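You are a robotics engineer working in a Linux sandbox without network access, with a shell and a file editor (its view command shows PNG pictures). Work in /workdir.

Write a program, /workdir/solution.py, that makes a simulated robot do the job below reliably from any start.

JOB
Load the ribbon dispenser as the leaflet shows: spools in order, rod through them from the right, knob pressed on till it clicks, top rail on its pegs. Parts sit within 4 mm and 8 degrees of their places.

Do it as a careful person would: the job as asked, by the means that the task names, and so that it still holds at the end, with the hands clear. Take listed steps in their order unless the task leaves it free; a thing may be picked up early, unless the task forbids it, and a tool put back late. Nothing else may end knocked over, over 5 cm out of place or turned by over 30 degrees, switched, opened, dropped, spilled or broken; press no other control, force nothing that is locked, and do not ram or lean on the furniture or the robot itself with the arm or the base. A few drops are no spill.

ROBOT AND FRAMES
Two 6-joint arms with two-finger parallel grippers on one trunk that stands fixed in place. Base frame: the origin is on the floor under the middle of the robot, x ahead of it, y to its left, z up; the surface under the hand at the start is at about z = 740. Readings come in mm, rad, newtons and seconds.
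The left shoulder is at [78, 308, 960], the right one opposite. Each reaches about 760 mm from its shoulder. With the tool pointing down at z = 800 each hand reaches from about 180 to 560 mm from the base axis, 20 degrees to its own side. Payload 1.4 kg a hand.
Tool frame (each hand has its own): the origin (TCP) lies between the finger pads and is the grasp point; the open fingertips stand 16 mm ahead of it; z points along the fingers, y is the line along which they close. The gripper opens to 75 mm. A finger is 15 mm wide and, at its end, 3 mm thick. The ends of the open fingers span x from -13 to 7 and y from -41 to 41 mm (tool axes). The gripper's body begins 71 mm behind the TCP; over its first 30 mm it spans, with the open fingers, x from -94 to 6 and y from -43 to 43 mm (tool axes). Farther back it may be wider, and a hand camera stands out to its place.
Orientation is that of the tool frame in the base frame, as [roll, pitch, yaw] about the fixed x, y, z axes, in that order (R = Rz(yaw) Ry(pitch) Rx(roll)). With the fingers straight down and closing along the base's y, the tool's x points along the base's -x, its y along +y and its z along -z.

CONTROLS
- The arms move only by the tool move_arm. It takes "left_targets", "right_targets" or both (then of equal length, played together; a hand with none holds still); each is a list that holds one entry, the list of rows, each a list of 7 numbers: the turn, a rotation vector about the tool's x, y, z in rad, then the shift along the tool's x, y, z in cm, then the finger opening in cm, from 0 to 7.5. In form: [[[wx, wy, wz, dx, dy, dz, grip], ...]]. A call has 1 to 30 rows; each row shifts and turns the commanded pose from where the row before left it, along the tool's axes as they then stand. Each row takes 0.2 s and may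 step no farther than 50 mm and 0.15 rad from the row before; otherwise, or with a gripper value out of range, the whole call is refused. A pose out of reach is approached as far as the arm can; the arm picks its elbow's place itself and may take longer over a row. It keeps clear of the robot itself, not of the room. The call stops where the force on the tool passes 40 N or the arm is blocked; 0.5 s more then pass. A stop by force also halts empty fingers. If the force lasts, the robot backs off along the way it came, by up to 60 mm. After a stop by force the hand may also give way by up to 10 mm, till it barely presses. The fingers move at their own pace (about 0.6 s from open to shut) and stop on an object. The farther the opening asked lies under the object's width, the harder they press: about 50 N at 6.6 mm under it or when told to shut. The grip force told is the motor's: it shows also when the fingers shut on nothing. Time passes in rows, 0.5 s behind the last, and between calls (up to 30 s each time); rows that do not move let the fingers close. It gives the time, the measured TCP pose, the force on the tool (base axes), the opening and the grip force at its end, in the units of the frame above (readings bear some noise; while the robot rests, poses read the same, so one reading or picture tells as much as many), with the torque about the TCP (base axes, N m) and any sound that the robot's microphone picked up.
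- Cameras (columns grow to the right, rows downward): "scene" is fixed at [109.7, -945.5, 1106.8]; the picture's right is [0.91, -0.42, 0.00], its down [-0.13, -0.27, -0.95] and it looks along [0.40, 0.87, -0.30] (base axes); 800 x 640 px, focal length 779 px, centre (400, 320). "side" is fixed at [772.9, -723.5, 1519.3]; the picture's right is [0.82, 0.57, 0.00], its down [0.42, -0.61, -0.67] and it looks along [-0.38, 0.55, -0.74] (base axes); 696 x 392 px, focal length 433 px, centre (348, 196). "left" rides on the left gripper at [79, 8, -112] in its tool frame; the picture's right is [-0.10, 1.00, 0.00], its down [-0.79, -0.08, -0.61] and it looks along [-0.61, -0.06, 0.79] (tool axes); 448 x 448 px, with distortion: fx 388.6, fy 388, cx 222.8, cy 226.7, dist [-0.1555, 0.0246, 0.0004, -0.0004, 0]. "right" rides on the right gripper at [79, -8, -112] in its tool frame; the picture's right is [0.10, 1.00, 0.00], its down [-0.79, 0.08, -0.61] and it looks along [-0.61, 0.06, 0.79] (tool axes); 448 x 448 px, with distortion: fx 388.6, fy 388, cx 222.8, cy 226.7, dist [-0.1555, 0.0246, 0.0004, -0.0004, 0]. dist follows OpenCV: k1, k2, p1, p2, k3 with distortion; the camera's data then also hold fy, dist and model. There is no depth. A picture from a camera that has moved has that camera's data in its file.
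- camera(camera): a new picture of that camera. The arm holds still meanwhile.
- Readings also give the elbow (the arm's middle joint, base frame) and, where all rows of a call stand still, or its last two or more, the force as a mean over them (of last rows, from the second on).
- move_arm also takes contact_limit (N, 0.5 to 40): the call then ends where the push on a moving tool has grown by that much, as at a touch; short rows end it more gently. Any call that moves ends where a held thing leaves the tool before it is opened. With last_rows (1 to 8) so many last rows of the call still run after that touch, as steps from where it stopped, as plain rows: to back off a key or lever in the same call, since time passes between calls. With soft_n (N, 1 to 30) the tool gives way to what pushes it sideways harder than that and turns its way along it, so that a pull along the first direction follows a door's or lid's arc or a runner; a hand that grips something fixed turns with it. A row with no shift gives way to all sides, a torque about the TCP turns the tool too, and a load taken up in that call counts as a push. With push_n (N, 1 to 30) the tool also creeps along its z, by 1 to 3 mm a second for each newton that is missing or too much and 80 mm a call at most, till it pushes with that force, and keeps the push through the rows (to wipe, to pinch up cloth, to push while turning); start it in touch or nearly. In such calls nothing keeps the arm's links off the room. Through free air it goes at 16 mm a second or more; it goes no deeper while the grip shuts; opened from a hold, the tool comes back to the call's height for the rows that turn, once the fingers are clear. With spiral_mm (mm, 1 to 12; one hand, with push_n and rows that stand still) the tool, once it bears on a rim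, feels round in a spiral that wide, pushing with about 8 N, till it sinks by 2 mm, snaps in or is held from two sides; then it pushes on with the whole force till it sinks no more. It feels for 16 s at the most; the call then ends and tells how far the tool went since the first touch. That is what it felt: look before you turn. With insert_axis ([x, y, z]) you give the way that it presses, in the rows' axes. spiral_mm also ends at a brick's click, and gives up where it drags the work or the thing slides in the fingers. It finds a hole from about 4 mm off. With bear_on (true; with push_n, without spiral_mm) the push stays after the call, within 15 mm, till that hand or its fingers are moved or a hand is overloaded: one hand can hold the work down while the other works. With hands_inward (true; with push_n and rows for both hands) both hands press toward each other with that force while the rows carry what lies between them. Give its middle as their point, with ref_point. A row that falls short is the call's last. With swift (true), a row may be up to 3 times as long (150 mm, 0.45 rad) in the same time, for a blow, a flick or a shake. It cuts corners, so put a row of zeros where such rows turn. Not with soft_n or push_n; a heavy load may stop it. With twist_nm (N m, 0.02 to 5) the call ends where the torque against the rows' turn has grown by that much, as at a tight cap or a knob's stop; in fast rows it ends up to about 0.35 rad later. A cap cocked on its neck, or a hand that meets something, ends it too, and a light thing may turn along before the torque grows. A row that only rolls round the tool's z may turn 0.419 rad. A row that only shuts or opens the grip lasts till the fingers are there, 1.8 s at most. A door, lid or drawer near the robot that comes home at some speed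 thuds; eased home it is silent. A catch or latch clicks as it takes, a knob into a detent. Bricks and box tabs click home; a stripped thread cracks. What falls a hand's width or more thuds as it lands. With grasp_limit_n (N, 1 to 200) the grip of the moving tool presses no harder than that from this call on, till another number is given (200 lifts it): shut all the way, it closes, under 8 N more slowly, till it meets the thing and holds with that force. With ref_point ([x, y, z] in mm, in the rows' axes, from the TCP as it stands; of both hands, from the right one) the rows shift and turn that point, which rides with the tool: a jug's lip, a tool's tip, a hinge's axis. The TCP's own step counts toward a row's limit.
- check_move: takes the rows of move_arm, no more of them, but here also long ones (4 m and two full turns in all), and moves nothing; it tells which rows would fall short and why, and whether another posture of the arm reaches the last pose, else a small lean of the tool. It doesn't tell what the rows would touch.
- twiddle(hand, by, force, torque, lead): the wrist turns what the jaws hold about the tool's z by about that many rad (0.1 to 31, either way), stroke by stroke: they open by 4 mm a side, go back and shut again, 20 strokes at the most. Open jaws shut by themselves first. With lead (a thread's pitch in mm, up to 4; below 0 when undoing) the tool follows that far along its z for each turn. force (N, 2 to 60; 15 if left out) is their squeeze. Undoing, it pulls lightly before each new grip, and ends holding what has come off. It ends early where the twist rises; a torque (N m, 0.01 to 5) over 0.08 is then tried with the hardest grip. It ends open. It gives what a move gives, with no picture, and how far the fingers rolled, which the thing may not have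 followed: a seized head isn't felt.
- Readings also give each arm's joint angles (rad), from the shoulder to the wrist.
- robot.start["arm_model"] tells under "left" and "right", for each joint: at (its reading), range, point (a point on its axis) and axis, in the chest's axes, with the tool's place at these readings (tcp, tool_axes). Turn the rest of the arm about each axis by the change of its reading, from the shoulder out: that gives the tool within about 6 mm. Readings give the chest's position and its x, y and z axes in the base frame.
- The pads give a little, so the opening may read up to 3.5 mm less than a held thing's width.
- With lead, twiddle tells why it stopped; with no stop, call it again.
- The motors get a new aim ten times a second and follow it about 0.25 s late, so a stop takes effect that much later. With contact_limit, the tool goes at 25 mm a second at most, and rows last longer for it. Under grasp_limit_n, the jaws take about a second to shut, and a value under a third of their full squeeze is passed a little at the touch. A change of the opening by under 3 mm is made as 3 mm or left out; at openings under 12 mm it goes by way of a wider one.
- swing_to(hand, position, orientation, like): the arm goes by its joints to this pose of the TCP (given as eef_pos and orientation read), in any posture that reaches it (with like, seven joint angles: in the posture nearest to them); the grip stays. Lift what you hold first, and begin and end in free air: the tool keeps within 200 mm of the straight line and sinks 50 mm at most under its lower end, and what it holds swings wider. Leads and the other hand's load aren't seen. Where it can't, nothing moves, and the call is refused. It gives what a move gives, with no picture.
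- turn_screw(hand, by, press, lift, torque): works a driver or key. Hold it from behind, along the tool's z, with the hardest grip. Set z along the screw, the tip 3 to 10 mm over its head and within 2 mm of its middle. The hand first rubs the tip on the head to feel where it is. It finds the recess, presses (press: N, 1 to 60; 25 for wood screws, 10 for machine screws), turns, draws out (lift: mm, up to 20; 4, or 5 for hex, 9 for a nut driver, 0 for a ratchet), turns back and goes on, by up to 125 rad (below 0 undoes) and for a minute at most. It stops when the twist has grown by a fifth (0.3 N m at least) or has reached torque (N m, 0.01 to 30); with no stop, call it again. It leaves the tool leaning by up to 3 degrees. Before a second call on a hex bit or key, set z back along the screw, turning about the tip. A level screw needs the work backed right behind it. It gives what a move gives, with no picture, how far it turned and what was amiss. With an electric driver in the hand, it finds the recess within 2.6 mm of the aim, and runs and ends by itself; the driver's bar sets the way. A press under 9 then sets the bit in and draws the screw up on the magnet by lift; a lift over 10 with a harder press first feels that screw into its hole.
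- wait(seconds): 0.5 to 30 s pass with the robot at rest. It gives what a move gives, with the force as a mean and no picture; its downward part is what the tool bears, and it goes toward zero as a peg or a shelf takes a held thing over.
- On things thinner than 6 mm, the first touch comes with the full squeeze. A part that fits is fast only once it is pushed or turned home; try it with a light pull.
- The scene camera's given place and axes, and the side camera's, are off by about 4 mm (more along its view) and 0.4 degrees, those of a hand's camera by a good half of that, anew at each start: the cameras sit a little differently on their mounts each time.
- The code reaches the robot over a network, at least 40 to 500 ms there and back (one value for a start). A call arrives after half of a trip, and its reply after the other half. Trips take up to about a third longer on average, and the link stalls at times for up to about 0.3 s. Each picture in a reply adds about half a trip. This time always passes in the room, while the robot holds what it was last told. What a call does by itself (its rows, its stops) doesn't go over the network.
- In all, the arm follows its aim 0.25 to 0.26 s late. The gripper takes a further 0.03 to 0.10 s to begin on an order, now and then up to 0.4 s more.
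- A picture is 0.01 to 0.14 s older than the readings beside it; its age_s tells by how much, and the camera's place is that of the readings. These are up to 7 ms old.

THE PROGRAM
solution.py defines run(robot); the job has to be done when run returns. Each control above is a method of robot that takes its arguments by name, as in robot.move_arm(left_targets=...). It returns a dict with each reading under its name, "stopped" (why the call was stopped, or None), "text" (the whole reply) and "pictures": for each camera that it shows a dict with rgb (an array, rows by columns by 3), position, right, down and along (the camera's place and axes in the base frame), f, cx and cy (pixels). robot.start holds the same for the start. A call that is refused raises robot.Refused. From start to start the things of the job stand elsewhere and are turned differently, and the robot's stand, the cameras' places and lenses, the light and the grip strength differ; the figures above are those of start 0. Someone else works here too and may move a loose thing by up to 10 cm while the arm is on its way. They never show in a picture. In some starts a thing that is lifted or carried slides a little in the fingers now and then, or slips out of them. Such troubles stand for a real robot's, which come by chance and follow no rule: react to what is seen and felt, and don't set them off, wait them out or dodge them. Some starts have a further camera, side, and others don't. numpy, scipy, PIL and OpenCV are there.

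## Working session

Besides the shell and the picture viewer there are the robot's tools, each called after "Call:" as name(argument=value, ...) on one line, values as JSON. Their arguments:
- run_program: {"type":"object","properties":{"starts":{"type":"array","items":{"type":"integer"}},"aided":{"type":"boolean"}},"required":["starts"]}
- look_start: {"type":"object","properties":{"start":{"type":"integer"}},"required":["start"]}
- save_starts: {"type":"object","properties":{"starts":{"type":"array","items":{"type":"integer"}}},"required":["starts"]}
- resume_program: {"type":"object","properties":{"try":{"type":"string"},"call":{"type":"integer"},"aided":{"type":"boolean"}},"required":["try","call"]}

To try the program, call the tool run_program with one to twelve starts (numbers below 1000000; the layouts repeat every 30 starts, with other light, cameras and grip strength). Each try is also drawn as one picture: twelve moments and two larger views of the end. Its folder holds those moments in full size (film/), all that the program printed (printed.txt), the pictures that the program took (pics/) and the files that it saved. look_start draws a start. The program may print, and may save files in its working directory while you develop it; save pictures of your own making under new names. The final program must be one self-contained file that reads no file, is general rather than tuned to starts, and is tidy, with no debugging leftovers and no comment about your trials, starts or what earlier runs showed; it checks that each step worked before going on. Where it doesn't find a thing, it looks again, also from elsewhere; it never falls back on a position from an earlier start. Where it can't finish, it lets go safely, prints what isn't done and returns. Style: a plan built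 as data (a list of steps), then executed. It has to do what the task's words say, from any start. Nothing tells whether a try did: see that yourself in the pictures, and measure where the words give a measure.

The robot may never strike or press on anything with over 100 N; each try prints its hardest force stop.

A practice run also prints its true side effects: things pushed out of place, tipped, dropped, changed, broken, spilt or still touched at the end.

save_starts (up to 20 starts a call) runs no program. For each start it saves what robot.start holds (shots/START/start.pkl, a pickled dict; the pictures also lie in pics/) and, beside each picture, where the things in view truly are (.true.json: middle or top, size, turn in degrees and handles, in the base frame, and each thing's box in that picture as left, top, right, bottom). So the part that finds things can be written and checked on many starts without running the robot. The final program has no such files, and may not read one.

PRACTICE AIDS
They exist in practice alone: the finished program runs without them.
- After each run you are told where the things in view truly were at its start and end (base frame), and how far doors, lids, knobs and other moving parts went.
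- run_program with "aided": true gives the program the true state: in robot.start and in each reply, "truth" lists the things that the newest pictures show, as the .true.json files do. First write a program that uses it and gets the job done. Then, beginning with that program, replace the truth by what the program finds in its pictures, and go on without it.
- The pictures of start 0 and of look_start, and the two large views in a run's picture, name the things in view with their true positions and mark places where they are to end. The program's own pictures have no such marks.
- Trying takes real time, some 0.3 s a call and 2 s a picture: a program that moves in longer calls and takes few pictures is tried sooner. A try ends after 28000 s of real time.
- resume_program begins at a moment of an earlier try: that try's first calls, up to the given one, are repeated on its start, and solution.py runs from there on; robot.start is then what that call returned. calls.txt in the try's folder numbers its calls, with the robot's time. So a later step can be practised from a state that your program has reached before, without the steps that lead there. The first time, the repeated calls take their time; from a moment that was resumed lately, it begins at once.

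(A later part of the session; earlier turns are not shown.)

```bash
cd /workdir; cat src/c_arm.py
```

```text
# --------------------------------------------------------------------------------------------- the arms

OPEN = 75.0
SAFE_HEIGHT = 130.0
EASY_BEND = 0.65
STAND_FRONT, STAND_TOP = 173, 868
HAND_HULL = [(x, side * y, z) for side in (-1, 1) for x, y, z in (
    (7, 42, 16), (7, 52, -35), (7, 59, -55), (7, 66, -75), (-94, 62, -71), (96, 30, -99), (110, 30, -117))]
FRICTION = np.array([0.3, 0.8, 0.6, 0.46, 0.48, 0.45]) * DEG
STIFFNESS = np.array([80, 80, 80, 10.5, 10.5, 10.5]) * 1000.0
AS_MM = np.array([1, 1, 1, 200, 200, 200])


class Chain:
    """An arm's joints as the robot describes them, in the base frame."""

    def __init__(self, model, chest):
        self.used = np.linalg.norm(model["axis"], axis=1) > 0.5
        self.rest, self.range, points, axes = (np.array(model[key], float)[self.used]
                                               for key in ("at", "range", "point", "axis"))
        self.points, self.axes = points + chest, unit(axes)
        self.tool = pose(np.add(model["tcp"], chest), turn(rotvec(np.transpose(model["tool_axes"]))))

    def forward(self, q):
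        """The tool's pose, and how it moves with each joint."""
        T, points, axes = np.eye(4), [], []
        for point, axis, angle in zip(self.points, self.axes, q - self.rest):
            points.append(apply(T, point))
            axes.append(T[:3, :3] @ axis)
            R = turn(axis * angle)
            T = T @ pose(point - R @ point, R)
        T = T @ self.tool
        return T, np.c_[np.cross(axes, T[:3, 3] - points), axes].T


def solve_joints(forward, target, q, limits):
    """The joint angles near q at which forward gives the target, or None."""
    for _ in range(40):
        T, J = forward(q)
        error, J = gap(T, target) * AS_MM, J * AS_MM[:, None]
        if norm(error) < 0.02:
            return q
        step = np.linalg.solve(J.T @ J + 25 * np.eye(6), J.T @ error)
        q = np.clip(q + step * min(1, 0.5 / np.abs(step).max()), *limits.T)
    return None


class Calibration:
    """Where a hand truly is for given joint angles: a Kalman filter that learns from the hand's pictures.

    Its state has six rows: the stand's offset, the joints' zeros, their sag, their slack, the tool's
    offset, and what is left over, which fades as the hand moves on.
    """
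    LEFT_OVER = np.array([0.5, 0.5, 0.5, 0.002, 0.002, 0.002])

    def __init__(self, chain, board):
        self.chain, self.board = chain, board
        self.state = np.array([(0, 0, 4, 0, -DEG, 0), np.zeros(6), np.array([0, 0.6, -0.3, 1.1, 0.9, 0.1]) * DEG,
                               np.array([-0.1, 0, 0, 0, -0.1, -0.1]) * DEG, np.zeros(6), np.zeros(6)])
        doubt = np.r_[10, 10, 4, 0.007, 0.007, 0.02, [0.012] * 3, [0.04] * 3, [0.007] * 6, [0.0012] * 6,
                      1.5, 1.5, 1.5, 0.008, 0.008, 0.008, self.LEFT_OVER]
        self.covariance = np.diag(doubt ** 2)

    @property
    def slack(self):
        return self.state[3]

    def load(self, q):
        return -self.chain.forward(q)[1][2] / 400

    def forward(self, q):
        stand, zero, sag, _, tool, left_over = self.state
        T, J = self.chain.forward(q + zero + sag * self.load(q))
        frame = nudged(np.eye(4), stand) @ inverse(self.board)
        return nudged(frame @ T @ nudged(np.eye(4), tool), left_over), np.kron(np.eye(2), frame[:3, :3]) @ J

    def sensitivity(self, q, way, eye):
        """How the pose of the hand's camera depends on the state."""
        T, J = self.forward(q)
        return carried(eye - T[:3, 3]) @ np.c_[carried(T[:3, 3]), J, J * self.load(q), J * way,
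                                               np.kron(np.eye(2), T[:3, :3]), np.eye(6)]

    def fade(self, travel):
        kept = np.exp(-travel / 60)
        scale = np.r_[np.ones(30), [kept] * 6]
        self.state[5] *= kept
        self.covariance *= np.outer(scale, scale)
        self.covariance[30:, 30:] += np.diag(self.LEFT_OVER ** 2 * (1 - kept ** 2))

    def learn(self, view, q, way):
        """Corrects the view's pose and the state by the grid in the picture, if enough of it shows."""
        H, expected = self.sensitivity(q, way, view.eye), view.T
        before = H @ self.covariance @ H.T + np.diag(np.square(0.3 * self.LEFT_OVER))
        after = pose_from_grid(view, before)
        if after is not None:
            gain = self.covariance @ H.T @ np.linalg.inv(before)
            self.state += (gain @ gap(expected, view.T)).reshape(6, 6)
            self.covariance -= gain @ (before - after) @ gain.T


class Arm:
    """One arm, steered by where its hand truly is."""

    def __init__(self, robot, name, board):
        self.robot, self.name, self.side = robot, name, 1 if name == "left" else -1
        self.chain = Chain(robot.start["arm_model"][name], robot.start["chest position"])
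        self.calibration = Calibration(self.chain, board)
        self.motors, self.way, self.bias = self.chain.rest, np.zeros(6), np.zeros(6)
        self.sounds, self.shyness = [], 0.0
        self.read(robot.start)
        self.aim, self.goal, self.grip = self.told, self.joints, OPEN
        view = View(robot.start["pictures"][name])
        self.mount, self.mount_known, self.grey = inverse(self.told) @ view.T, False, view.grey
        self.check_mount(view)
        self.held, self.grasp, self.in_hand, self.way_out = None, None, np.eye(4), None

    def check_mount(self, view):
        if not self.mount_known and (mount := camera_mount(view, self.mount, self.opening)) is not None:
            self.mount, self.mount_known = mount, True

    def read(self, reply):
        """Takes in a reply; the motors' angles are refined by the told pose, which is read more finely."""
        value = {key.removeprefix(self.name + "_"): item for key, item in reply.items()}
        self.opening, self.elbow = value["grip_width"], value["elbow"]
        self.sounds += [line for line in reply["text"].splitlines() if line.startswith("heard")]
        self.told = pose(value["eef_pos"], Rotation.from_euler("xyz", value["orientation"]).as_matrix())
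        rough = np.array(value["joint angles"])[self.chain.used]
        T, J = self.chain.forward(rough)
        J = J * AS_MM[:, None]
        motors = rough + np.linalg.solve(J.T @ J + 100 * np.eye(6), J.T @ (gap(T, self.told) * AS_MM))
        self.calibration.fade(norm(J @ (motors - self.motors)) + 0.5)
        self.way = np.clip(self.way + (motors - self.motors) / (0.1 * DEG), -1, 1)
        self.motors = motors

    @property
    def joints(self):
        return self.motors + self.calibration.slack * self.way

    @property
    def T(self):
        return self.calibration.forward(self.joints)[0]

    def links(self):
        """Points along the arm from its foot to the gripper's body, in the board's frame."""
        joints = [*apply(inverse(self.calibration.board), [*self.chain.points[:2], self.elbow]),
                  *apply(self.T, [(-45, 0, -290), (-110, 0, -250), (-45, 0, -220), (-45, 0, -90)])]
        return np.vstack([np.linspace(a, b, 8) for a, b in zip(joints, joints[1:])])

    def look(self):
        """A new picture from the hand's camera, placed in the board's frame."""
        self.read(self.robot.wait(seconds=0.5))
        view = View(self.robot.camera(camera=self.name)["pictures"][self.name])
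        self.check_mount(view)
        view.T, view.grey = self.T @ self.mount, self.grey
        view.mask_hand(self.mount, self.opening)
        self.calibration.learn(view, self.joints, self.way)
        view.balance()
        self.grey = view.grey
        return view

    def count_cells(self, views):
        """Puts the hand and its views right where the board's outline shows them to be whole grid cells off."""
        votes = sum(outline_votes(view, -CELLS).sum(1) for view in views) - 10 * CELLS.any(1)
        self.calibration.state[0, :3] += CELLS[votes.argmax()]
        for view in views:
            view.T = shifted(view.T, CELLS[votes.argmax()])

    def solve(self, target, near=None, margin=0.08):
        return solve_joints(self.calibration.forward, target, self.chain.rest if near is None else near,
                            self.chain.range + (margin, -margin))

    def reaches(self, *targets, bend=0.0):
        """Whether the hand gets to all the targets, its elbow bent that far, clear of the stand and the shoulders."""
        for T in targets:
            if (q := self.solve(T)) is None or q[2] < bend:
                return False
            x, y, z = apply(self.chain.forward(q)[0], HAND_HULL).T
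            front = np.select([z < STAND_TOP, np.abs(np.abs(y) - 300) < 75], [STAND_FRONT, 120], 60)
            if (x < front + self.shyness).any():
                return False
        return True

    def sees_its_tips(self):
        """Whether the line from the hand's camera to its fingertips passes clear of the robot's stand."""
        x, _, z = np.linspace(*apply(self.calibration.board @ self.T, [self.mount[:3, 3], 16 * Z]), 30).T
        return not ((x < STAND_FRONT) & (z < STAND_TOP)).any()

    def above(self, T, height):
        """T raised to the height, and drawn toward the shoulder as far as the reach asks."""
        T = shifted(T, max(height - T[2, 3], 0) * Z)
        inward = unit((apply(inverse(self.calibration.board), self.chain.points[0]) - T[:3, 3]) * (1, 1, 0))
        choices = (shifted(T, drawn * inward) for drawn in (0, 15, 30, -20, 50, -40, 80))
        return next((choice for choice in choices if self.solve(choice, margin=0.04) is not None), T)

    def line(self, target, step, q=None):
        """Joint angles along the straight way to the target, at most step mm apart; from q or the last goal."""
        q = self.goal if q is None else q
        start, path = self.calibration.forward(q)[0], []
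        whole = gap(start, target)
        for share in eased(max(norm(whole[:3]), norm(whole[3:]) * 300), step):
            q = self.solve(nudged(start, share * whole), q, margin=0.02)
            if q is None:
                raise Trouble(f"the {self.name} hand can't reach far enough")
            path.append(q)
        return path

    def lines(self, targets, step):
        path = [self.goal]
        for target in targets:
            path += self.line(target, step, path[-1])
        return path[1:]

    def swing(self, target, q):
        """Joint angles along the joints' own way from q to the target."""
        last = self.solve(target, margin=0.02)
        if last is None:
            raise Trouble(f"the {self.name} hand can't reach far enough")
        return [q + share * (last - q) for share in eased(400 * norm(last - q), 45)]

    def led(self, path):
        """Aims for the motors that lead each joint along the path by its friction, and then relax."""
        aims, lead = [], np.zeros(6)
        for q in path + path[-1:]:
            lead = np.clip(lead + (q - self.goal) / (0.05 * DEG), -1, 1)
            aims.append(q + self.bias + (FRICTION - self.calibration.slack) * lead)
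            self.goal = q
        return aims + [self.goal + self.bias]

    def shaken(self, path, strength):
        """Aims along the path with a tremor that keeps the joints from sticking and then dies away."""
        swings = np.r_[[strength] * (len(path) - 1), np.geomspace(strength, 1, 16), 0]
        swings *= (-1) ** np.arange(len(swings))[::-1]
        self.goal = path[-1]
        return [q + self.bias + swing * FRICTION * (1, 1, -1, 1, 1, 1)
                for q, swing in zip(path + path[-1:] * 16, swings)]

    def strained(self, point, last_force, force, rock=0.0):
        """Aims that lie so far beyond the joints that the hand, staying where it is, pushes at the point.

        At the full force the hand rocks round the point by the angle rock, so that nothing stays jammed.
        """
        T, J = self.calibration.forward(self.goal)
        J = carried(point - T[:3, 3]) @ J
        round_trip = [np.r_[0, 0, 0, np.cos(angle), 0, np.sin(angle)] * rock for angle in spread(0, 2 * np.pi, 0.6)]
        steps = [(push, np.zeros(6)) for push in np.linspace(last_force, force, 10)]
        steps += [(force, step) for step in (*round_trip * bool(rock), *np.zeros((4, 6)))]
        return [self.goal + self.bias + J[:3].T @ push / STIFFNESS + np.linalg.solve(J, step)
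                + (-1) ** k * FRICTION * (k < len(steps) - 2) for k, (push, step) in enumerate(steps)]

    def rows(self, aims):
        """Rows for move_arm, rounded as the robot rounds them so that its aim stays known."""
        rows = []
        for q in aims:
            start = self.aim
            whole = gap(start, self.chain.forward(q)[0])
            count = int(max(norm(whole[:3]) / 48, norm(whole[3:]) / 0.145)) + 1
            for k in range(count):
                step = inverse(self.aim) @ nudged(start, whole * (k + 1) / count)
                spin, shift = (rotvec(step[:3, :3]) / DEG).round(2) * DEG, step[:3, 3].round(1)
                self.aim = self.aim @ pose(shift, turn(spin))
                rows.append([*spin.tolist(), *(shift / 10).tolist(), self.grip / 10])
        return rows

    def route(self, target, height=SAFE_HEIGHT):
        """Aims that take the hand to the target, over the top of all that stands on the board."""
        path = self.line(self.above(self.calibration.forward(self.goal)[0], height), 30)
        over = self.above(target, height)
        try:
            path += self.line(over, 45, path[-1])
        except Trouble:
            path += self.swing(over, path[-1])
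        return self.led(path + self.line(target, 30, path[-1]))

    def go(self, target, height=SAFE_HEIGHT):
        play({self: self.route(target, height)})
        self.check_arrival()

    def move(self, *targets, step=25.0):
        """Goes straight from one target to the next."""
        play({self: self.led(self.lines(targets, step))})

    def check_arrival(self):
        miss = distance(self.T, self.calibration.forward(self.goal)[0])
        if miss > 15:
            raise Trouble(f"the {self.name} hand stopped {miss:.0f} mm short of its aim")

    def ease(self, *targets, step=1.5, strength=2.3):
        """Goes slowly from one target to the next, trembling, so that what it holds can find its way."""
        play({self: self.shaken(self.lines(targets, step), strength)})
        self.way = np.zeros(6)

    def settle(self, target, within=1.5):
        """Comes to rest at a near target in free air, as close as the joints allow."""
        for _ in range(5):
            self.ease(target, step=6.0, strength=2.8)
            short = np.clip(self.goal - self.joints, -0.4 * DEG, 0.4 * DEG)
            self.bias = np.clip(self.bias + 0.3 * short, -0.6 * DEG, 0.6 * DEG)
            if norm(gap(self.T, target) * (1, 1, 0.6, 80, 80, 80)) < within:
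                break

    def aim_anew(self):
        """After a move that fell short, makes the place where the hand is the one that it is aimed at."""
        angles = Rotation.from_matrix(self.told[:3, :3]).as_euler("xyz")
        self.aim, self.goal = self.told, self.joints
        with suppress(self.robot.Refused):
            self.read(self.robot.swing_to(hand=self.name, position=self.aim[:3, 3].tolist(),
                                          orientation=angles.tolist()))

    def set_grip(self, opening, **options):
        self.grip = opening
        call({self: [[0] * 6 + [opening / 10]] * 2}, **options)


def eased(length, step):
    """Shares of a way, at most step mm apart, that start and end gently."""
    count = int(np.ceil(1.5 * length / step + 0.01))
    times = np.arange(1, count + 1) / count
    return times * times * (3 - 2 * times)


def call(rows, **options):
    """One call of move_arm with the rows of one arm or of both."""
    robot = next(iter(rows)).robot
    try:
        reply = robot.move_arm(**{f"{arm.name}_targets": [part] for arm, part in rows.items()}, **options)
    except robot.Refused as refusal:
        faults = [Trouble(f"the move was refused: {refusal}")]
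    else:
        for arm in rows:
            arm.read(reply)
        lines = reply["text"].splitlines()
        faults = [FellShort(line) for line in lines if "out of reach" in line]
        for arm in rows:
            arm.shyness += 5 * any(line.startswith(arm.name) and "robot's body" in line for line in lines)
        faults += [Trouble(line) for line in lines if "leant on" in line]
        faults += [Trouble(reply["stopped"])] if reply["stopped"] else []
    if faults:
        for arm in rows:
            arm.aim_anew()
        raise faults[-1]


def play(aims):
    """Sends one arm or both together through their motors' aims."""
    rows = {arm: arm.rows(part) for arm, part in aims.items()}
    count = max(map(len, rows.values()), default=0)
    rows = {arm: part + [[0] * 6 + [arm.grip / 10]] * (count - len(part)) for arm, part in rows.items()}
    for first in range(0, count, 30):
        call({arm: part[first:first + 30] for arm, part in rows.items()})


def hand_pose(place, yaw, tilt=0.0, lean=0.0):
    """Fingers down, with the camera looking along yaw; tilt swings them that way, lean to the left of it."""
    return pose(place, turn(Z * yaw) @ turn(X * lean) @ turn(Y * (np.pi - tilt)))


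def tip_pose(place, yaw, tilt=0.0):
    """The hand's pose that has the middle of its fingertips at the place."""
    return hand_pose(place, yaw, tilt) @ pose((-0.4, 0, -16))


def view_pose(spot, reach, yaw, tilt=0.0, lean=0.0):
    """The hand's pose from which its camera sees the spot that far away, clear of the fingers."""
    return hand_pose(spot, yaw, tilt, lean) @ pose((0.39 * reach - 79, 0, 112 - 0.92 * reach))


def sight(arm, spot, reach, yaws):
    """A pose that the arm gets to from which its camera sees the spot, looking along one of the yaws (degrees)."""
    for aside in (0, 30, -30, 60, -60):
        for tilt, lean in ((10, 0), (20, 0), (0, 0), (15, 15), (15, -15), (-10, 0), (30, 0), (30, 30), (30, -30)):
            for yaw in yaws:
                T = view_pose(spot, reach, (yaw + aside) * DEG, tilt * DEG, lean * DEG)
                if T[1, 3] < WALL - 170 and arm.reaches(T):
                    return T
    raise Trouble(f"the {arm.name} hand can't get its camera where it should look")


def go_near(targets):
    """Takes one hand or both to poses in free air, where it is no matter if they fall a little short."""
    with suppress(FellShort):
        play({arm: arm.route(T) for arm, T in targets.items()})
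```

```bash
cd /workdir; sed -n 300,548p src/d_job.py; cat src/e_plan.py
```

```text
        raise Trouble(f"the fingers closed to {arm.opening:.0f} mm on the {model.name}, not to {grasp.width:.0f}")
    arm.held, arm.grasp = model, grasp
    if model is ROD and ROD not in bench.fitted:
        draw_rod_clear(bench, arm)


def rod_hand(bench, arm, tip, across=0.0, up=0.0):
    """The hand's pose that has the held rod on the dispenser's axis, with its tip so far to the left."""
    return seat(bench, tip - ROD_TIP) @ pose((across, 0, up)) @ inverse(arm.in_hand)


def draw_rod_clear(bench, arm):
    """A rod that sticks in the dispenser can't be lifted; it is levelled and drawn out."""
    x, y, z = in_dispenser(bench, arm, ROD_TIP)
    if y > -PLATE_OUTSIDE - 3 and norm([x, z - AXIS_HEIGHT]) < 20:
        arm.way_out = rod_hand(bench, arm, ROD_OUTSIDE)
        arm.ease(rod_hand(bench, arm, y), step=3)
        arm.move(arm.way_out, step=8)
        arm.way_out = None


def still_held(arm):
    return arm.held is not None and arm.opening > arm.grasp.width - 6


def check_hold(bench, arm, views):
    """Measures anew how the held part sits in the hand, where it may have slid or swung."""
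    if not still_held(arm):
        raise Trouble(f"the {arm.held.name} has left the fingers")
    best = Fit(np.eye(4), 0.0, 0, -1.0)
    for drop, swing in ((0, 0), (2, 0), (6, 0), (11, 0), *((3, k * angle) for angle in (9, 20, 35) for k in (1, -1))):
        guess = shifted(arm.T @ pose(R=turn(Y * swing * DEG)) @ arm.in_hand, -drop * Z)
        fit = measure(arm.held, views, guess, [3, 0.5, 3, 0.02, 0.06, 0.02], bench.others(arm.held),
                      axes=arm.T[:3, :3], reach=16 if drop else 8)
        if fit.sure and fit.support > max(1.2 * best.support, 0.62 * bool(swing)):
            best = fit
        if best.support > 0.66:
            break
    if not best.sure:
        raise Trouble(f"the {arm.held.name} doesn't show in the hand")
    arm.in_hand = inverse(arm.T) @ best.T


def let_go(bench, arm, away=45 * Z):
    """Opens the fingers, no wider than needed, and draws the hand away."""
    if arm.held in bench.fitted:
        bench.places[arm.held] = seat(bench, *SEATS[arm.held])
    elif arm.held:
        bench.note(arm.held, Fit(arm.T @ arm.in_hand, 1.0, 100, 1.0))
    arm.held = arm.way_out = None
    if arm.opening > 3:
        arm.set_grip(min(arm.opening + 16, OPEN))
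    arm.move(arm.above(shifted(arm.T, away * (1, 1, 0)), arm.T[2, 3] + away[2]), step=12)
    arm.grip = OPEN


def spare_places(bench, model):
    """Where the part can be laid down: in its holder, or else on a free spot of the board."""
    home, points = bench.homes[model], points_on([(model.shapes, np.eye(4))])
    if cKDTree(points_on(bench.others(model))).query(apply(home, points))[0].min() > 8:
        yield home
    clutter = cKDTree(points_on(bench.obstacles(model)))
    spots = sorted(np.mgrid[-90:91:45, -270:271:45].reshape(2, -1).T, key=lambda spot: norm(spot - home[:2, 3]))
    for x, y in spots:
        for yaw in (0, 45, -45, 135, -135):
            T = flat_pose(x, y, 0.5 - points[:, 2].min(), yaw * DEG)
            there = apply(T, points)
            if (np.abs(there[:, :2]) < BOARD_HALF - 15).all() and clutter.query(there)[0].min() > 20:
                yield T


def landing_for(bench, arm, model, place, grasp):
    """How the part, held at the grasp, can be set down at the place: level, a little tipped, or from just above."""
    tips = ((2.5, 15), (2.5, -15)) if model.rolls and model is not ROD else ()
    for rise, pitch in ((0, 0), *tips, (3.5, 0), (7, 0)):
        there = place @ flat_pose(0, 0, rise, 0, pitch * DEG)
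        if usable := hold_for(bench, arm, model, there, [grasp]):
            return there @ usable.hand
    return None


def put_down(bench, arm, hand):
    arm.go(shifted(hand, 15 * Z))
    arm.ease(shifted(hand, Z), step=3)
    let_go(bench, arm)


def lay_ready(bench, worker, model, grasps):
    """Moves a part that lies awkwardly to where the worker can use one of the grasps on it."""
    picks = [(arm, grasp) for arm in (worker, bench.other(worker)) for grasp in SPARE_GRASPS[model]
             if hold_for(bench, arm, model, bench.places[model], [grasp])]
    goals = (place for place in spare_places(bench, model) if picks and hold_for(bench, worker, model, place, grasps))
    for place, (arm, grasp) in ((place, pick) for place in goals for pick in picks):
        if (hand := landing_for(bench, arm, model, place, grasp)) is not None:
            bench.park(bench.other(arm))
            before = bench.places[model]
            if (grasp := look_closely(bench, arm, model, [grasp])) and before[:3, 1] @ bench.places[model][:3, 1] > 0:
                grip(bench, arm, model, grasp)
                put_down(bench, arm, hand)
            return bench.park(*[arm] * (arm is not worker))
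    raise Trouble(f"no hand can get hold of the {model.name} where it lies")


def get_ready_to_grip(bench, arm, model, grasps):
    """Brings the hand over the part, after laying that ready if none of the grasps suits; gives the one to use."""
    for _ in range(4):
        if grasp := look_closely(bench, arm, model, grasps):
            return grasp
        if bench.other(arm).held:
            raise Trouble(f"the {model.name} lies awkwardly")
        lay_ready(bench, arm, model, grasps)
    raise Trouble(f"the {model.name} doesn't come to lie right")


def take(bench, arm, model, grasps):
    grip(bench, arm, model, get_ready_to_grip(bench, arm, model, grasps))


def free_hands(bench):
    """Backs the hands out of their work; a part that isn't fitted is laid down again."""
    for arm in bench.arms:
        arm.read(bench.robot.wait(seconds=0.5))
        if not still_held(arm):
            arm.held = None
        if arm.held not in (None, *bench.fitted) and arm.way_out is not None:
            way_out, arm.way_out = arm.way_out, None
            arm.move(way_out, step=8)
        if arm.held is DISPENSER:
            D = arm.T @ arm.in_hand
            arm.ease(flat_pose(*D[:2, 3], 0, yaw_of(D)) @ inverse(arm.in_hand), step=3)
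        if arm.held in (None, DISPENSER, *bench.fitted):
            let_go(bench, arm)
    for arm in (bench.right, bench.left):
        if model := arm.held:
            bench.park(bench.other(arm))
            with suppress(Trouble):
                check_hold(bench, arm, [arm.look(), bench.scene()])
            grasp = Grasp(inverse(arm.in_hand), arm.grasp.width, arm.grasp.force)
            hands = (landing_for(bench, arm, model, place, grasp) for place in spare_places(bench, model))
            hand = next((hand for hand in hands if hand is not None), None)
            if hand is None:
                raise Trouble(f"there is no place to lay the {model.name} down")
            put_down(bench, arm, hand)
    bench.park(*bench.arms)


# ------------------------------------------------------------------------------------ getting ready

def find_bearings(bench):
    """Finds the board in the fixed camera's picture and sets both arms up to work in its frame."""
    view = View(bench.robot.camera(camera="scene")["pictures"]["scene"])
    told, board = view.T, find_board(view)
    if board is None:
        raise Trouble("the board doesn't show")
    view.T = inverse(board) @ told
    doubt = carried(view.eye) @ np.diag(np.square([8, 8, 4, 0.01, 0.01, 0.02])) @ carried(view.eye).T
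    pose_from_grid(view, doubt + np.diag(np.square([4, 4, 4, 0.005, 0.005, 0.005])))
    board, bench.scene_pose = told @ inverse(view.T), view.T
    bench.board = flat_pose(*board[:2, 3], BOARD_TOP, yaw_of(board))
    bench.left, bench.right = bench.arms = [Arm(bench.robot, name, bench.board) for name in ("left", "right")]


def over_slot(slot, aside, rise, tipped=False):
    """A spool's pose in the dispenser's frame with its foot so far beside and above its seat."""
    side, _, _, tip, _ = SPOOL_ENTRIES[slot]
    foot = (0, SEATS[LOAD[slot]][0] + side * aside, AXIS_HEIGHT - SPOOL_RADIUS + rise)
    return pose(foot, turn(X * side * tip * DEG * tipped)) @ pose(SPOOL_RADIUS * Z)


def slot_range(slot):
    """The poses between which a spool moves on its way into the slot."""
    return [over_slot(slot, 0, 0), over_slot(slot, -2, 20, True), over_slot(slot, -SPOOL_ENTRIES[slot][1], 65)]


def workable(bench, D, spare=0.0):
    """Whether both hands can do all their work on a dispenser at D, with so many mm to spare."""
    def within(arm, T, grasp):
        hands = [shifted(D @ T @ grasp.T, spare * way) for way in ((X - Y, Y - X) if spare else (X,))]
        return (arm.reaches(*hands, bend=0.3 + 0.04 * spare)
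                and all(is_free(hand, grasp.opening, clutter) for hand in hands))

    left, right, clutter = bench.left, bench.right, bench.obstacles(DISPENSER, *bench.riders())
    near = apply(inverse(D), points_on(clutter))
    beside = np.linalg.norm(np.maximum(np.abs(near[:, :2]) - (40, 95), 0), axis=1) < 20 + spare
    in_line = (np.abs(near[:, 0]) < 25) & (np.abs(near[:, 1] + 110) < 240) & (near[:, 2] > 26)
    return (-8 < yaw_of(D) / DEG < 13 and not (beside | in_line).any()
            and all(within(right, pose((0, y, AXIS_HEIGHT)), ROD_GRASP) for y in (10, -225))
            and all(within(left, T @ rolled(8), SPOOL_GRASPS[slot]) for slot in (4, 5, 0) for T in slot_range(slot))
            and within(left, pose((0, 110, AXIS_HEIGHT)), KNOB_GRASP)
            and all(within(right, pose(z * Z), RAIL_GRASPS[0]) for z in (RAIL_HEIGHT, 105)))


def work_place(bench):
    """The handiest place for the dispenser; turned a little to the left where the right wrist needs that."""
    handy = apply(inverse(bench.board), (370, -90, BOARD_TOP))
    spots = sorted(np.mgrid[-100:41:15, -45:76:15].reshape(2, -1).T, key=lambda spot: norm(spot - handy[:2]))
    for spare, yaw in ((7, 0), (7, 8), (3, 0), (3, 8), (0, 0), (0, 8)):
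        for spot in spots:
            if workable(bench, T := flat_pose(*spot, 0, yaw * DEG), spare):
                return T
    raise Trouble("there is no place for the dispenser that both hands reach")


def label_shows(view, D):
    """Whether the side of the dispenser that faces the camera has the red lettering in its middle."""
    spots = np.mgrid[40:41, -55:56, 3:11].reshape(3, -1).T * (np.sign(apply(inverse(D), view.eye)[0]), 1, 1)
    uv, ok = view.project(apply(D, spots))
    if ok.mean() < 0.8:
        raise Trouble("the dispenser's side is out of view")
    redness, aside = np.log(view.pick(view.rgb, uv) + 10) @ REDNESS[:, 0], np.abs(spots[:, 1])
    return redness[ok & (aside < 17)].mean() - np.median(redness[ok & (aside > 22)]) > 0.07


def look_at_dispenser(bench):
    """Measures the dispenser in a view of one of its long sides, and gives that view.

    While it is empty, the lettering tells which side is its front.
    """
    arm = bench.right
    bench.park(bench.left)
    for _ in range(3):
        D = bench.places[DISPENSER]
        yaw = wrapped(yaw_of(D) - 0.4, np.pi) + 0.4
        go_near({arm: sight(arm, apply(D, 15 * Z), 260, (yaw / DEG, wrapped(yaw + np.pi) / DEG))})
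        if bench.follow(DISPENSER, [view := arm.look()]) < 15:
            D = bench.places[DISPENSER]
            if not bench.riders() and label_shows(view, D) != (apply(inverse(D), view.eye)[0] < 0):
                bench.set_place(DISPENSER, D @ flat_pose(0, 0, 0, np.pi))
            return view
    raise Trouble("the dispenser doesn't stay in one place")


def carry_plan(bench, D, goal):
    """A hand, a grasp, and the dispenser's way to the goal or as far round toward it as the wrist turns."""
    clutter, plans = cKDTree(points_on(bench.obstacles(DISPENSER, *bench.riders()))[:, :2]), []
    middles = sorted(np.mgrid[-60:61:20, -40:61:20].reshape(2, -1).T,
                     key=lambda spot: norm(spot - goal[:2, 3]) - 8 * min(clutter.query(spot)[0], 130))
    for arm in (bench.right, bench.left):
        grasps = [grasp for grasp in DISPENSER_GRASPS if hold_for(bench, arm, DISPENSER, D, [grasp])]
        for grasp, middle, sense in ((g, m, s) for g in grasps for m in middles[:2] for s in (1, -1)):
            whole, way = sense * (sense * (yaw_of(goal) - yaw_of(D)) % (2 * np.pi)), [D]
            for yaw in yaw_of(D) + np.linspace(0, whole, int(abs(whole) / 0.25) + 2):
                if not arm.reaches(flat_pose(*middle, 16, yaw) @ grasp.T):
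                    break
                way.append(flat_pose(*middle, 0, yaw))
            else:
                way += [goal] * arm.reaches(goal @ grasp.T, goal @ pose(60 * Z) @ grasp.T)
            cost = 10 * abs(gap(way[-1], goal)[5]) + (way[-1] is not goal) + 0.01 * len(way)
            plans.append((cost + 15 * (grasp.width > 58) + 0.1 * grasp.T[2, 2], arm, grasp, way))


# --------------------------------------------------------------------------------------------- the plan

@dataclass
class Step:
    name: str
    action: object
    arguments: tuple = ()
    on_dispenser: bool = True
    tries: int = 5


PLAN = [
    Step("find the board", find_bearings, on_dispenser=False),
    Step("find the parts", Bench.survey, on_dispenser=False, tries=2),
    Step("turn the dispenser to face the robot", set_up_dispenser, on_dispenser=False),
    *(Step(f"load the {colour} spool", load_spool, (slot,)) for slot, colour in enumerate(ORDER)),
    Step("lay the knob ready", prepare_knob),
    Step("check the spools", check_spools),
    Step("push the rod through", insert_rod),
    Step("press the knob on", press_knob),
    Step("centre the rod", centre_rod),
    Step("put the rail on its pegs", fit_rail),
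    Step("check the whole", inspect, tries=2),
]


def recover(bench, step):
    """Frees the hands and takes stock, so that the step can begin afresh."""
    if bench.homes:
        free_hands(bench)
        if step.on_dispenser:
            with suppress(Trouble):
                clear_up_spools(bench)
        bench.survey()
    if step.on_dispenser and not workable(bench, bench.places[DISPENSER]):
        set_up_dispenser(bench)


def attempt(bench, step):
    for count in range(step.tries):
        try:
            if count:
                recover(bench, step)
            step.action(bench, *step.arguments)
            return True
        except (Trouble, ValueError) as trouble:
            print(f"{step.name}: {trouble}")
    return False


def stand_down(bench):
    """Lays down what the hands hold and takes them away."""
    for _ in range(3):
        try:
            return bench.arms and free_hands(bench)
        except (Trouble, ValueError) as trouble:
            print(f"freeing the hands: {trouble}")


def carry_out(bench, steps):
    for index, step in enumerate(steps):
        if not attempt(bench, step):
            stand_down(bench)
            print("Not done:", "; ".join(step.name for step in steps[index:]))
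            return


def run(robot):
    carry_out(Bench(robot), PLAN)
```

```bash
cd /workdir; cat tools/dbg.py; cat tools/fake.py; cat tmp/stage_table.py; cat src/z_debug.py
```

```text
from lib import *
import pickle,json,glob,sys,time
np.set_printoptions(precision=2,suppress=True,linewidth=170)
def draw(v,things,sc=2,col=(0,255,0),gamma=1):
    im=cv2.resize((255*(v.rgb[:,:,::-1]/255)**gamma).astype('u1'),None,fx=sc,fy=sc,interpolation=cv2.INTER_CUBIC)
    for m,T in things:
        P=np.vstack([p for s in m.shapes if s.drawn for p,_ in s.edges(apply(inverse(T),v.eye),m.spacing*.7)]);P=apply(T,P);P=P[~hidden(P,v.eye,[(a.shapes,b) for a,b in things])]
        uv,ok=v.project(P)
        for u in uv[ok]: cv2.circle(im,(int((u[0]+.5)*sc),int((u[1]+.5)*sc)),1 if sc>1.5 else 0,col,-1)
    return im
def tile(ims,cols,out='/workdir/tmp/a.png'):
    h=max(i.shape[0] for i in ims);w=max(i.shape[1] for i in ims);M=np.zeros((-(-len(ims)//cols)*h,cols*w,3),'u1')
    for k,i in enumerate(ims): r,c=divmod(k,cols);M[r*h:r*h+i.shape[0],c*w:c*w+i.shape[1]]=i
    cv2.imwrite(out,M)
def read_pose(r,h): return pose(r[h+'_eef_pos'],Rotation.from_euler('xyz',r[h+'_orientation']).as_matrix())
def tpose(t,z=None):
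    T=flat_pose(*t['centre'],np.radians(t['yaw']+90))
    if z is not None:T[2,3]=z
    return T
def shot(s):
    st=pickle.load(open(f'/workdir/shots/{s}/start.pkl','rb'));th={}
    for f in glob.glob(f'/workdir/shots/{s}/pics/*.true.json'):
        for t in json.load(open(f))['things']:th[t['name']]=t
    return st,th
U=np.array([1,1,1,57.3,57.3,57.3])
def load(run,k):
    v=View.__new__(View);v.__dict__=pickle.load(open(f'/workdir/runs/{run}/v{k:03d}.pkl','rb'));v.rgb=v.rgb.astype('f4');return v
def truth(run):
    th={t['name']:t for t in pickle.load(open(f'/workdir/runs/{run}/truth.pkl','rb'))};B=tpose(th['grey project board'],746)
    return {k:inverse(B)@tpose(t,746 if k=='ribbon dispenser' else None) for k,t in th.items()}
def fits(run):
    out=[]
    with open(f'/workdir/runs/{run}/fits.pkl','rb') as f:
        while True:
            try:out.append(pickle.load(f))
            except EOFError:return out
def show(run,ks,cols=4,sc=1,gamma=1):
    F=fits(run);M={m.name:m for m in PARTS};ims=[]
    for k in ks:
        v=load(run,k);th={n:T for n,vs,T,_,_ in F if k in vs};im=draw(v,[(M[n],T) for n,T in th.items()],sc,gamma=gamma)
        if v.tag=='scene':im=cv2.resize(im,None,fx=.56,fy=.56,interpolation=cv2.INTER_AREA)
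        else:im=np.ascontiguousarray(im[::-1,::-1])
        cv2.putText(im,str(k),(4,18),0,.6,(0,255,255),2);ims.append(im)
    tile(ims,cols)
import lib,io
def bench_at(run,k):
    class Up(pickle.Unpickler):
        def persistent_load(s,i):return None if i=='robot' else getattr(lib,i[2:]) if i[0]=='c' else {m.name:m for m in PARTS}[i[2:]]
    return Up(open(f'/workdir/runs/{run}/c{k}.pkl','rb')).load()
"""kinematic mock: fake.py layouts... [drop=part,x,y,yaw,rest] [rand=seed]"""
import lib
from dbg import *
import traceback
NAMES={'ribbon dispenser':DISPENSER,'spool rod':ROD,'red top rail':RAIL,'red end knob':KNOB,**{c+' satin spool':m for c,m in SPOOLS.items()}}
class Refused(Exception):pass
class V:
    def __init__(s,T):s.T=T;s.eye=T[:3,3]
class Fake:
    Refused=Refused
    def __init__(s,n):
        s.start,th=shot(n);s.B=tpose(th['grey project board'],746);s.world={}
        for k,m in NAMES.items():
            p=apply(inverse(s.B),th[k]['centre'])
            s.world[m]=flat_pose(p[0],p[1],0,np.radians(th[k]['yaw']-th['grey project board']['yaw'])) if m is DISPENSER else flat_pose(*p)
        s.home=dict(s.world);s.cmd={h:read_pose(s.start,h) for h in('left','right')};s.q={h:np.array(s.start[h+'_joint angles']) for h in s.cmd}
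        s.open={h:75. for h in s.cmd};s.held={};s.t=0;s.hits={};s.fitted={};s.drop=None;s.step='';s.near=999;s.calls=0
    def reply(s,stopped=None,text=''):
        r={'stopped':stopped,'text':text}
        for h,T in s.cmd.items():r.update({h+'_eef_pos':T[:3,3],h+'_orientation':Rotation.from_matrix(T[:3,:3]).as_euler('xyz'),h+'_joint angles':s.q[h],h+'_force':[0,0,0],h+'_elbow':[0,0,0],h+'_grip_width':s.open[h]})
        return r
    def hand(s,h):a=s.arms[h];return a.calibration.forward(s.q[h][a.chain.used])[0]
    def wait(s,**k):return s.reply()
    def swing_to(s,**k):return s.reply()
    def move_arm(s,**k):
        s.calls+=1;text=''
        for i in range(len(next(v for n,v in k.items() if 'targ' in n)[0])):
            s.t+=.2
            for h,a in s.arms.items():
                if h+'_targets' not in k:continue
                r=np.array(k[h+'_targets'][0][i]);assert norm(r[3:6])<=5 and norm(r[:3])<=.15 and 0<=r[6]<=7.5
                s.cmd[h]=s.cmd[h]@pose(r[3:6]*10,turn(r[:3]))
                q=solve_joints(a.chain.forward,s.cmd[h],s.q[h][a.chain.used],a.chain.range)
                if q is None:text+='out of reach\n'
                else:s.q[h][a.chain.used]=q
                T=s.hand(h)
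                c=apply(s.cmd[h],HAND_HULL);m=(c[:,0]-np.select([c[:,2]<862,abs(abs(c[:,1])-300)<75],[165,112],50)).min()
                if m<0:s.hits[(s.step,h,'BODY')]=min(round(m),s.hits.get((s.step,h,'BODY'),0))
                if r[6]==0 and h not in s.held and s.open[h]>0:
                    m=min(s.world,key=lambda m:np.linalg.norm(apply(s.world[m],(0,-99,0) if m is ROD else (0,0,20) if m is DISPENSER else 0*Z)-apply(T,10*Z)))
                    s.held[h]=(m,inverse(T)@s.world[m]);s.held[h][1][1,3]=0;s.open[h]=57 if m is DISPENSER else {ROD:21,KNOB:21,RAIL:28}.get(m,21 if abs(s.held[h][1][1,1])>.7 else 49);s.z0=T[2,3]
                elif r[6]>0:
                    if h in s.held:
                        m=s.held.pop(h)[0];W=s.world[m];p=apply(inverse(s.world[DISPENSER]),W[:3,3])
                        if m is DISPENSER:s.world[m]=flat_pose(*W[:2,3],0,yaw_of(W))
                        elif abs(p[0])<5 and abs(p[1])<112 and p[2]>30:
                            y={ROD:-5.5,KNOB:102.5,RAIL:0}.get(m,round((p[1]-13.5)/27)*27+13.5);s.fitted[m]=pose((0,y,78.5 if m is RAIL else 40.6));s.world[m]=s.world[DISPENSER]@s.fitted[m]
                        else:hh,pp=m.rests[0 if distance(W,s.home[m])<6 else 1];s.world[m]=flat_pose(*W[:2,3],hh,np.arctan2(-W[0,1],W[1,1]),pp*DEG)
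                    s.open[h]=r[6]*10
                if h=='right' and s.open[h]==6 and KNOB in s.fitted:
                    y=apply(inverse(s.world[DISPENSER])@T,(6.3,0,11))
                    if y[2]<50 and y[1]+110>s.fitted[ROD][1,3]:
                        for m,o in((ROD,110),(KNOB,218)):s.fitted[m][1,3]=y[1]+o;s.world[m]=s.world[DISPENSER]@s.fitted[m]
                if s.pressing:text+='heard: snap\n'*(i==0);continue
                skip=[]
                if h in s.held:
                    m,ih=s.held[h];s.world[m]=T@ih;skip=[m]
                    if m is DISPENSER:
                        for p,L in s.fitted.items():s.world[p]=s.world[m]@L
                        skip+=list(s.fitted)
                    elif s.drop and s.drop[0] is m and T[2,3]>s.z0+40:
                        s.world[m]=s.drop[1];s.drop=None;del s.held[h];s.open[h]=0;return s.reply('left the tool')
                    pts=apply(s.world[m],m.surface[0])
                    for o,W in s.world.items():
                        if o in skip or (o is DISPENSER and abs(apply(inverse(W),s.world[m][:3,3])[0])<6) or (m is ROD and o in s.fitted) or (m is KNOB and o is ROD):continue
                        if inside(pts,o,W):s.hits[(s.step,'held '+m.name,o.name)]=1
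                if i%2==0:
                    pts=apply(T,hand_points(s.open[h]+2))
                    if (low:=(pts[:,2]-ground(pts)).min())<-2.5:s.hits[(s.step,h,'board')]=round(low)
                    if (far:=max(pts[:,1].max(),apply(T,(-145,0,-250))[1])-668)>0:s.hits[(s.step,h,'WALL')]=max(round(far),s.hits.get((s.step,h,'WALL'),0))
                    for o,W in s.world.items():
                        if o not in skip and inside(pts,o,W):s.hits[(s.step,h,o.name)]=s.hits.get((s.step,h,o.name),0)+1
            if i%3==0 and not s.pressing:
                P=[apply(s.hand(h),np.vstack([hand_points(75)[::3],[(-45,0,-z) for z in(100,150,200)]])) for h in s.cmd];d=cKDTree(P[0]).query(P[1])[0].min()
                if d<s.near:s.near=d;s.nearstep=s.step
        return s.reply(text=text)
def inside(p,o,W):
    if np.linalg.norm(p-W[:3,3],axis=1).min()>125:return False
    p=apply(inverse(W),p)
    for sh in o.shapes:
        if isinstance(sh,Box):
            if ((p>np.add(sh.low,1.5))&(p<np.add(sh.high,-1.5))).all(1).any():return True
        elif sh.length>4:
            d=np.roll(p-sh.centre,-sh.axis,1)
            if ((abs(d[:,0])<sh.length/2-1.5)&(np.hypot(d[:,1],d[:,2])<sh.radius-1.5)).any():return True
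    return False
R=None;VERB=False
def f_measure(m,views,guess,*a,**o):
    W=R.world[m]
    if distance(W,guess)>15:return Fit(guess,0,0)
    ax=W[:3,1]*(np.sign(W[:3,1]@guess[:3,1]) if m.turn_span==np.pi else 1)
    return Fit(pose(W[:3,3],turn(np.cross(guess[:3,1],ax))@guess[:3,:3]),1,100,1) if ax@guess[:3,1]>.9 else Fit(guess,0,0)
def f_find(m,views,rests,mid,half,others=()):
    return Fit(R.world[m],1,100,1) if (abs(R.world[m][:2,3]-mid)<half).all() else Fit(np.eye(4),0,0)
def bearings(b):
    b.board=R.B;b.left,b.right=b.arms=[Arm(R,h,R.B) for h in('left','right')];R.arms={a.name:a for a in b.arms}
    for a in b.arms:a.calibration.state[3]=0
_sq=lib.squeeze_together
def sq(b):R.pressing=True;r=_sq(b);R.pressing=False;return r
_att=lib.attempt
def att(b,st):R.step=st.name;return _att(b,st)
lib.measure=f_measure;lib.find=f_find;lib.camera_mount=lambda *a:None;lib.log=lambda *a:VERB and print(*a);lib.U=U;lib.FRICTION=np.zeros(6)
lib.Arm.look=lambda s:V(s.T@s.mount);lib.Bench.scene=lambda s:None;lib.squeeze_together=sq;lib.attempt=att
lib.label_shows=lambda v,D:apply(inverse(R.world[DISPENSER]),v.eye)[0]<0
lib.hole_shows=lambda v,F:apply(inverse(R.world[KNOB]),F[:3,3])[1]<0
lib.ribbon_shows=lambda *a:False;lib.PLAN[0].action=bearings;lib.Arm.count_cells=lambda *a:None
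def trial(n,drop=None,steps=None,setup=None):
    global R
    R=Fake(n);R.pressing=False;R.drop=drop;b=Bench(R);t=time.time()
    if setup:setup(R)
    try:lib.carry_out(b,[lib.PLAN[k] for k in steps] if steps else lib.PLAN)
    except Exception:traceback.print_exc()
    print(n,'t %.0f cpu %.0f'%(R.t,time.time()-t),'fitted',len(R.fitted),'D',R.world[DISPENSER][:2,3].round(),round(yaw_of(R.world[DISPENSER])/DEG),'near %.0f'%R.near,R.nearstep[:12],R.hits or '',flush=True)
    return b
if __name__=='__main__':
    for n in sys.argv[1:]:trial(int(n))

import random
STAGE={}
_sgrip=grip
def grip(bench,arm,model,grasp):
    _sgrip(bench,arm,model,grasp)
    if 'plan' not in STAGE:
        rng=STAGE['rng']=random.Random(str(bench.board[:2,3].round(3)))
        STAGE['plan']={KNOB:rng.choice([0,0,1,2]),SPOOLS[rng.choice(ORDER)]:rng.choice([0,0,1,2])}
        log('STAGED',{m.name:k for m,k in STAGE['plan'].items()})
    if model not in STAGE['plan']:return
    zone,rng=STAGE['plan'].pop(model),STAGE['rng'];r=11 if model is KNOB else 25
    for k in range(300):
        x,y,yaw={0:(rng.uniform(-90,60),500,90+rng.uniform(-15,15)),1:(rng.uniform(-120,150),rng.uniform(430,520),rng.uniform(0,90)),2:(rng.uniform(200,260),rng.uniform(320,420),rng.uniform(-30,90))}[zone if k<200 else 1]
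        hand=flat_pose(x,y,r-6+4,yaw*DEG)@rolled(rng.choice([0,0,15]) if zone==2 else 0)@inverse(arm.in_hand)
        if arm.reaches(hand,shifted(hand,40*Z),shifted(hand,50*Y*(zone==0)),bend=.3) and is_free(hand,60,[]):break
    try:
        arm.go(hand)
        if zone==0:
            rows=arm.rows(arm.led(arm.line(shifted(hand,50*Y+25*Z),14)))
            for row in rows[2:]:row[6]=7.5
            arm.grip=OPEN;call({arm:rows})
        else:arm.set_grip(min(arm.opening+20,75))
    except Trouble as t:log('stage trouble',t)
    arm.held=None;arm.move(shifted(arm.T,70*Z))
    raise Trouble('STAGED %s zone %d at %.0f %.0f yaw %.0f'%(model.name,zone,x,y,yaw))


import pickle,traceback,base64,zlib,io,time
np.set_printoptions(precision=2,suppress=True,linewidth=170)
U=np.array([1,1,1,57.3,57.3,57.3])
SAVED=[];NOW=[0,0];RESUME=None
def log(*a):
    with open('log.txt','a') as f: print('%d/%.0f'%tuple(NOW),*[('%.2f'%x if isinstance(x,float) else x) for x in a],file=f)
class Proxy:
    def __init__(s,r):s.r=r;s.start=r.start;s.Refused=r.Refused
    def __getattr__(s,n):
        def f(**k):
            NOW[0]+=1;r=getattr(s.r,n)(**k);NOW[1]=r.get('time',NOW[1]);note_truth(r)
            if n!='camera':
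                for l in r['text'].split('\n'):
                    if not l.startswith(('stops so far','time','left_','right_','chest','head pan','left joints','right joints')):log('  TEXT',l)
                if r.get('stopped'):log('  STOPPED',r['stopped'])
            return r
        return f
def keep(v,tag=''):
    pickle.dump(dict(v.__dict__,maps={},rgb=v.rgb.astype('u1'),tag=tag,fits=None),open('v%03d.pkl'%len(SAVED),'wb'));v.k=len(SAVED);SAVED.append(tag)
_read=Arm.read
def read(self,r):_read(self,r);self.force=np.array(r[self.name+'_force'])
Arm.read=read
_pfg=pose_from_grid
def pose_from_grid(v,c):
    r=_pfg(v,c);v.on_grid=r is not None;return r
_look=Arm.look
def look(self):
    b=self.T;t=self.told;v=_look(self);v.hand=self.T;v.opening=self.opening;v.mount=self.mount;keep(v,self.name)
    log(' look',v.k,self.name,v.on_grid,(gap(b,self.T)*U).round(1),'creep %.1f'%norm(gap(t,self.told)[:3]),'at',self.T[:3,3].round(),'grip',self.opening);return v
Arm.look=look
_scene=Bench.scene
def scene(self):
    v=_scene(self);keep(v,'scene');log(' scene',v.k);return v
Bench.scene=scene
_measure=measure;DEPTH=[0]
def record(m,views,f):
    with open('fits.pkl','ab') as o:pickle.dump((m.name,[v.k for v in views],f.T,f.support,f.merit),o)
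def measure(m,views,guess,*a,**o):
    f=_measure(m,views,guess,*a,**o)
    if not DEPTH[0]:log('  fit',m.name,(gap(guess,f.T)*U).round(1),'sup',f.support,'merit',float(f.merit),'n',f.points);record(m,views,f)
    return f
_find=find
def find(m,views,*a,**o):
    DEPTH[0]+=1;f=_find(m,views,*a,**o);DEPTH[0]-=1
    log('  FIND',m.name,f.T[:3,3].round(1),'yaw',float(yaw_of(f.T)/DEG),'pitch',float(np.arcsin(f.T[2,1])/DEG),'sup',f.support,'merit',float(f.merit));record(m,views,f);return f
_tinit=Trouble.__init__
def tinit(self,*a):_tinit(self,*a);self.logged=False
Trouble.__init__=tinit
CLASSES={c.__name__:c for c in(Bench,Arm,Chain,Calibration,Grasp)}
class Pk(pickle.Pickler):
    def persistent_id(s,o):
        if isinstance(o,Proxy):return 'robot'
        if isinstance(o,Model):return 'm:'+o.name
        if isinstance(o,type) and o.__name__ in CLASSES:return 'c:'+o.__name__
def unpk(b,robot):
    class Up(pickle.Unpickler):
        def persistent_load(s,i):return robot if i=='robot' else CLASSES[i[2:]] if i[0]=='c' else {m.name:m for m in PARTS}[i[2:]]
    return Up(io.BytesIO(b)).load()
def checkpoint(bench,k):
    with open('c%d.pkl'%k,'wb') as f:Pk(f).dump(bench)
    open('c%d.txt'%k,'w').write(str(NOW[0]))
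_attempt=attempt
_ease=Arm.ease
_play=play
def play(aims):
    t=_play(aims)
    with open('moves.txt','a') as f:
        for a in aims:print(NOW[0],a.name,len(aims[a]),(gap(a.calibration.forward(a.goal)[0],a.T)*U).round(1),'F',a.force,file=f)
    return t
def ease(self,*ts,**o):
    _ease(self,*ts,**o);target=ts[-1];a=len(ts)
    with open('ease.txt','a') as f:print(NOW[0],self.name,a,o,(gap(target,self.T)*U).round(1),'q',((self.joints-self.goal)/DEG).round(2),'bias',(self.bias/DEG).round(2),file=f)
Arm.ease=ease
def attempt(bench,step):
    k=PLAN.index(step);checkpoint(bench,k);log('STEP',k,step.name,'real %.0f'%(time.time()-T0));return _attempt(bench,step)
_print=print
def print(*a,**o):
    if o:return _print(*a,**o)
    log('SAY',*a);_print(str(NOW[0]),*[str(x)[:110] for x in a])
_in=in_dispenser
def in_dispenser(b,arm,y=0.0):
    p=_in(b,arm,y);log('  at',arm.held and arm.held.name,y,p,arm.force);return p
def _wrap(name):
    f=globals()[name]
    def g(*a,**o):
        log(' >',name,*[x.name for x in a if hasattr(x,'name')]);return f(*a,**o)
    globals()[name]=g
for _n in('lay_ready','free_hands','grip','put_down','recover','carry_plan'):_wrap(_n)
_run=run;T0=time.time()
def run(robot):
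    robot=Proxy(robot)
    if RESUME is None:_run(robot)
    else:
        k,NOW[0],data=RESUME;bench=unpk(zlib.decompress(base64.b64decode(data)),robot);carry_out(bench,PLAN[k:])
    log('END real %.0f'%(time.time()-T0))
TRUE={}
def note_truth(r):
    for t in r.get('truth') or []:
        TRUE[t['name']]=t
        pickle.dump((NOW[0],t),open('truths.pkl','ab'))
```

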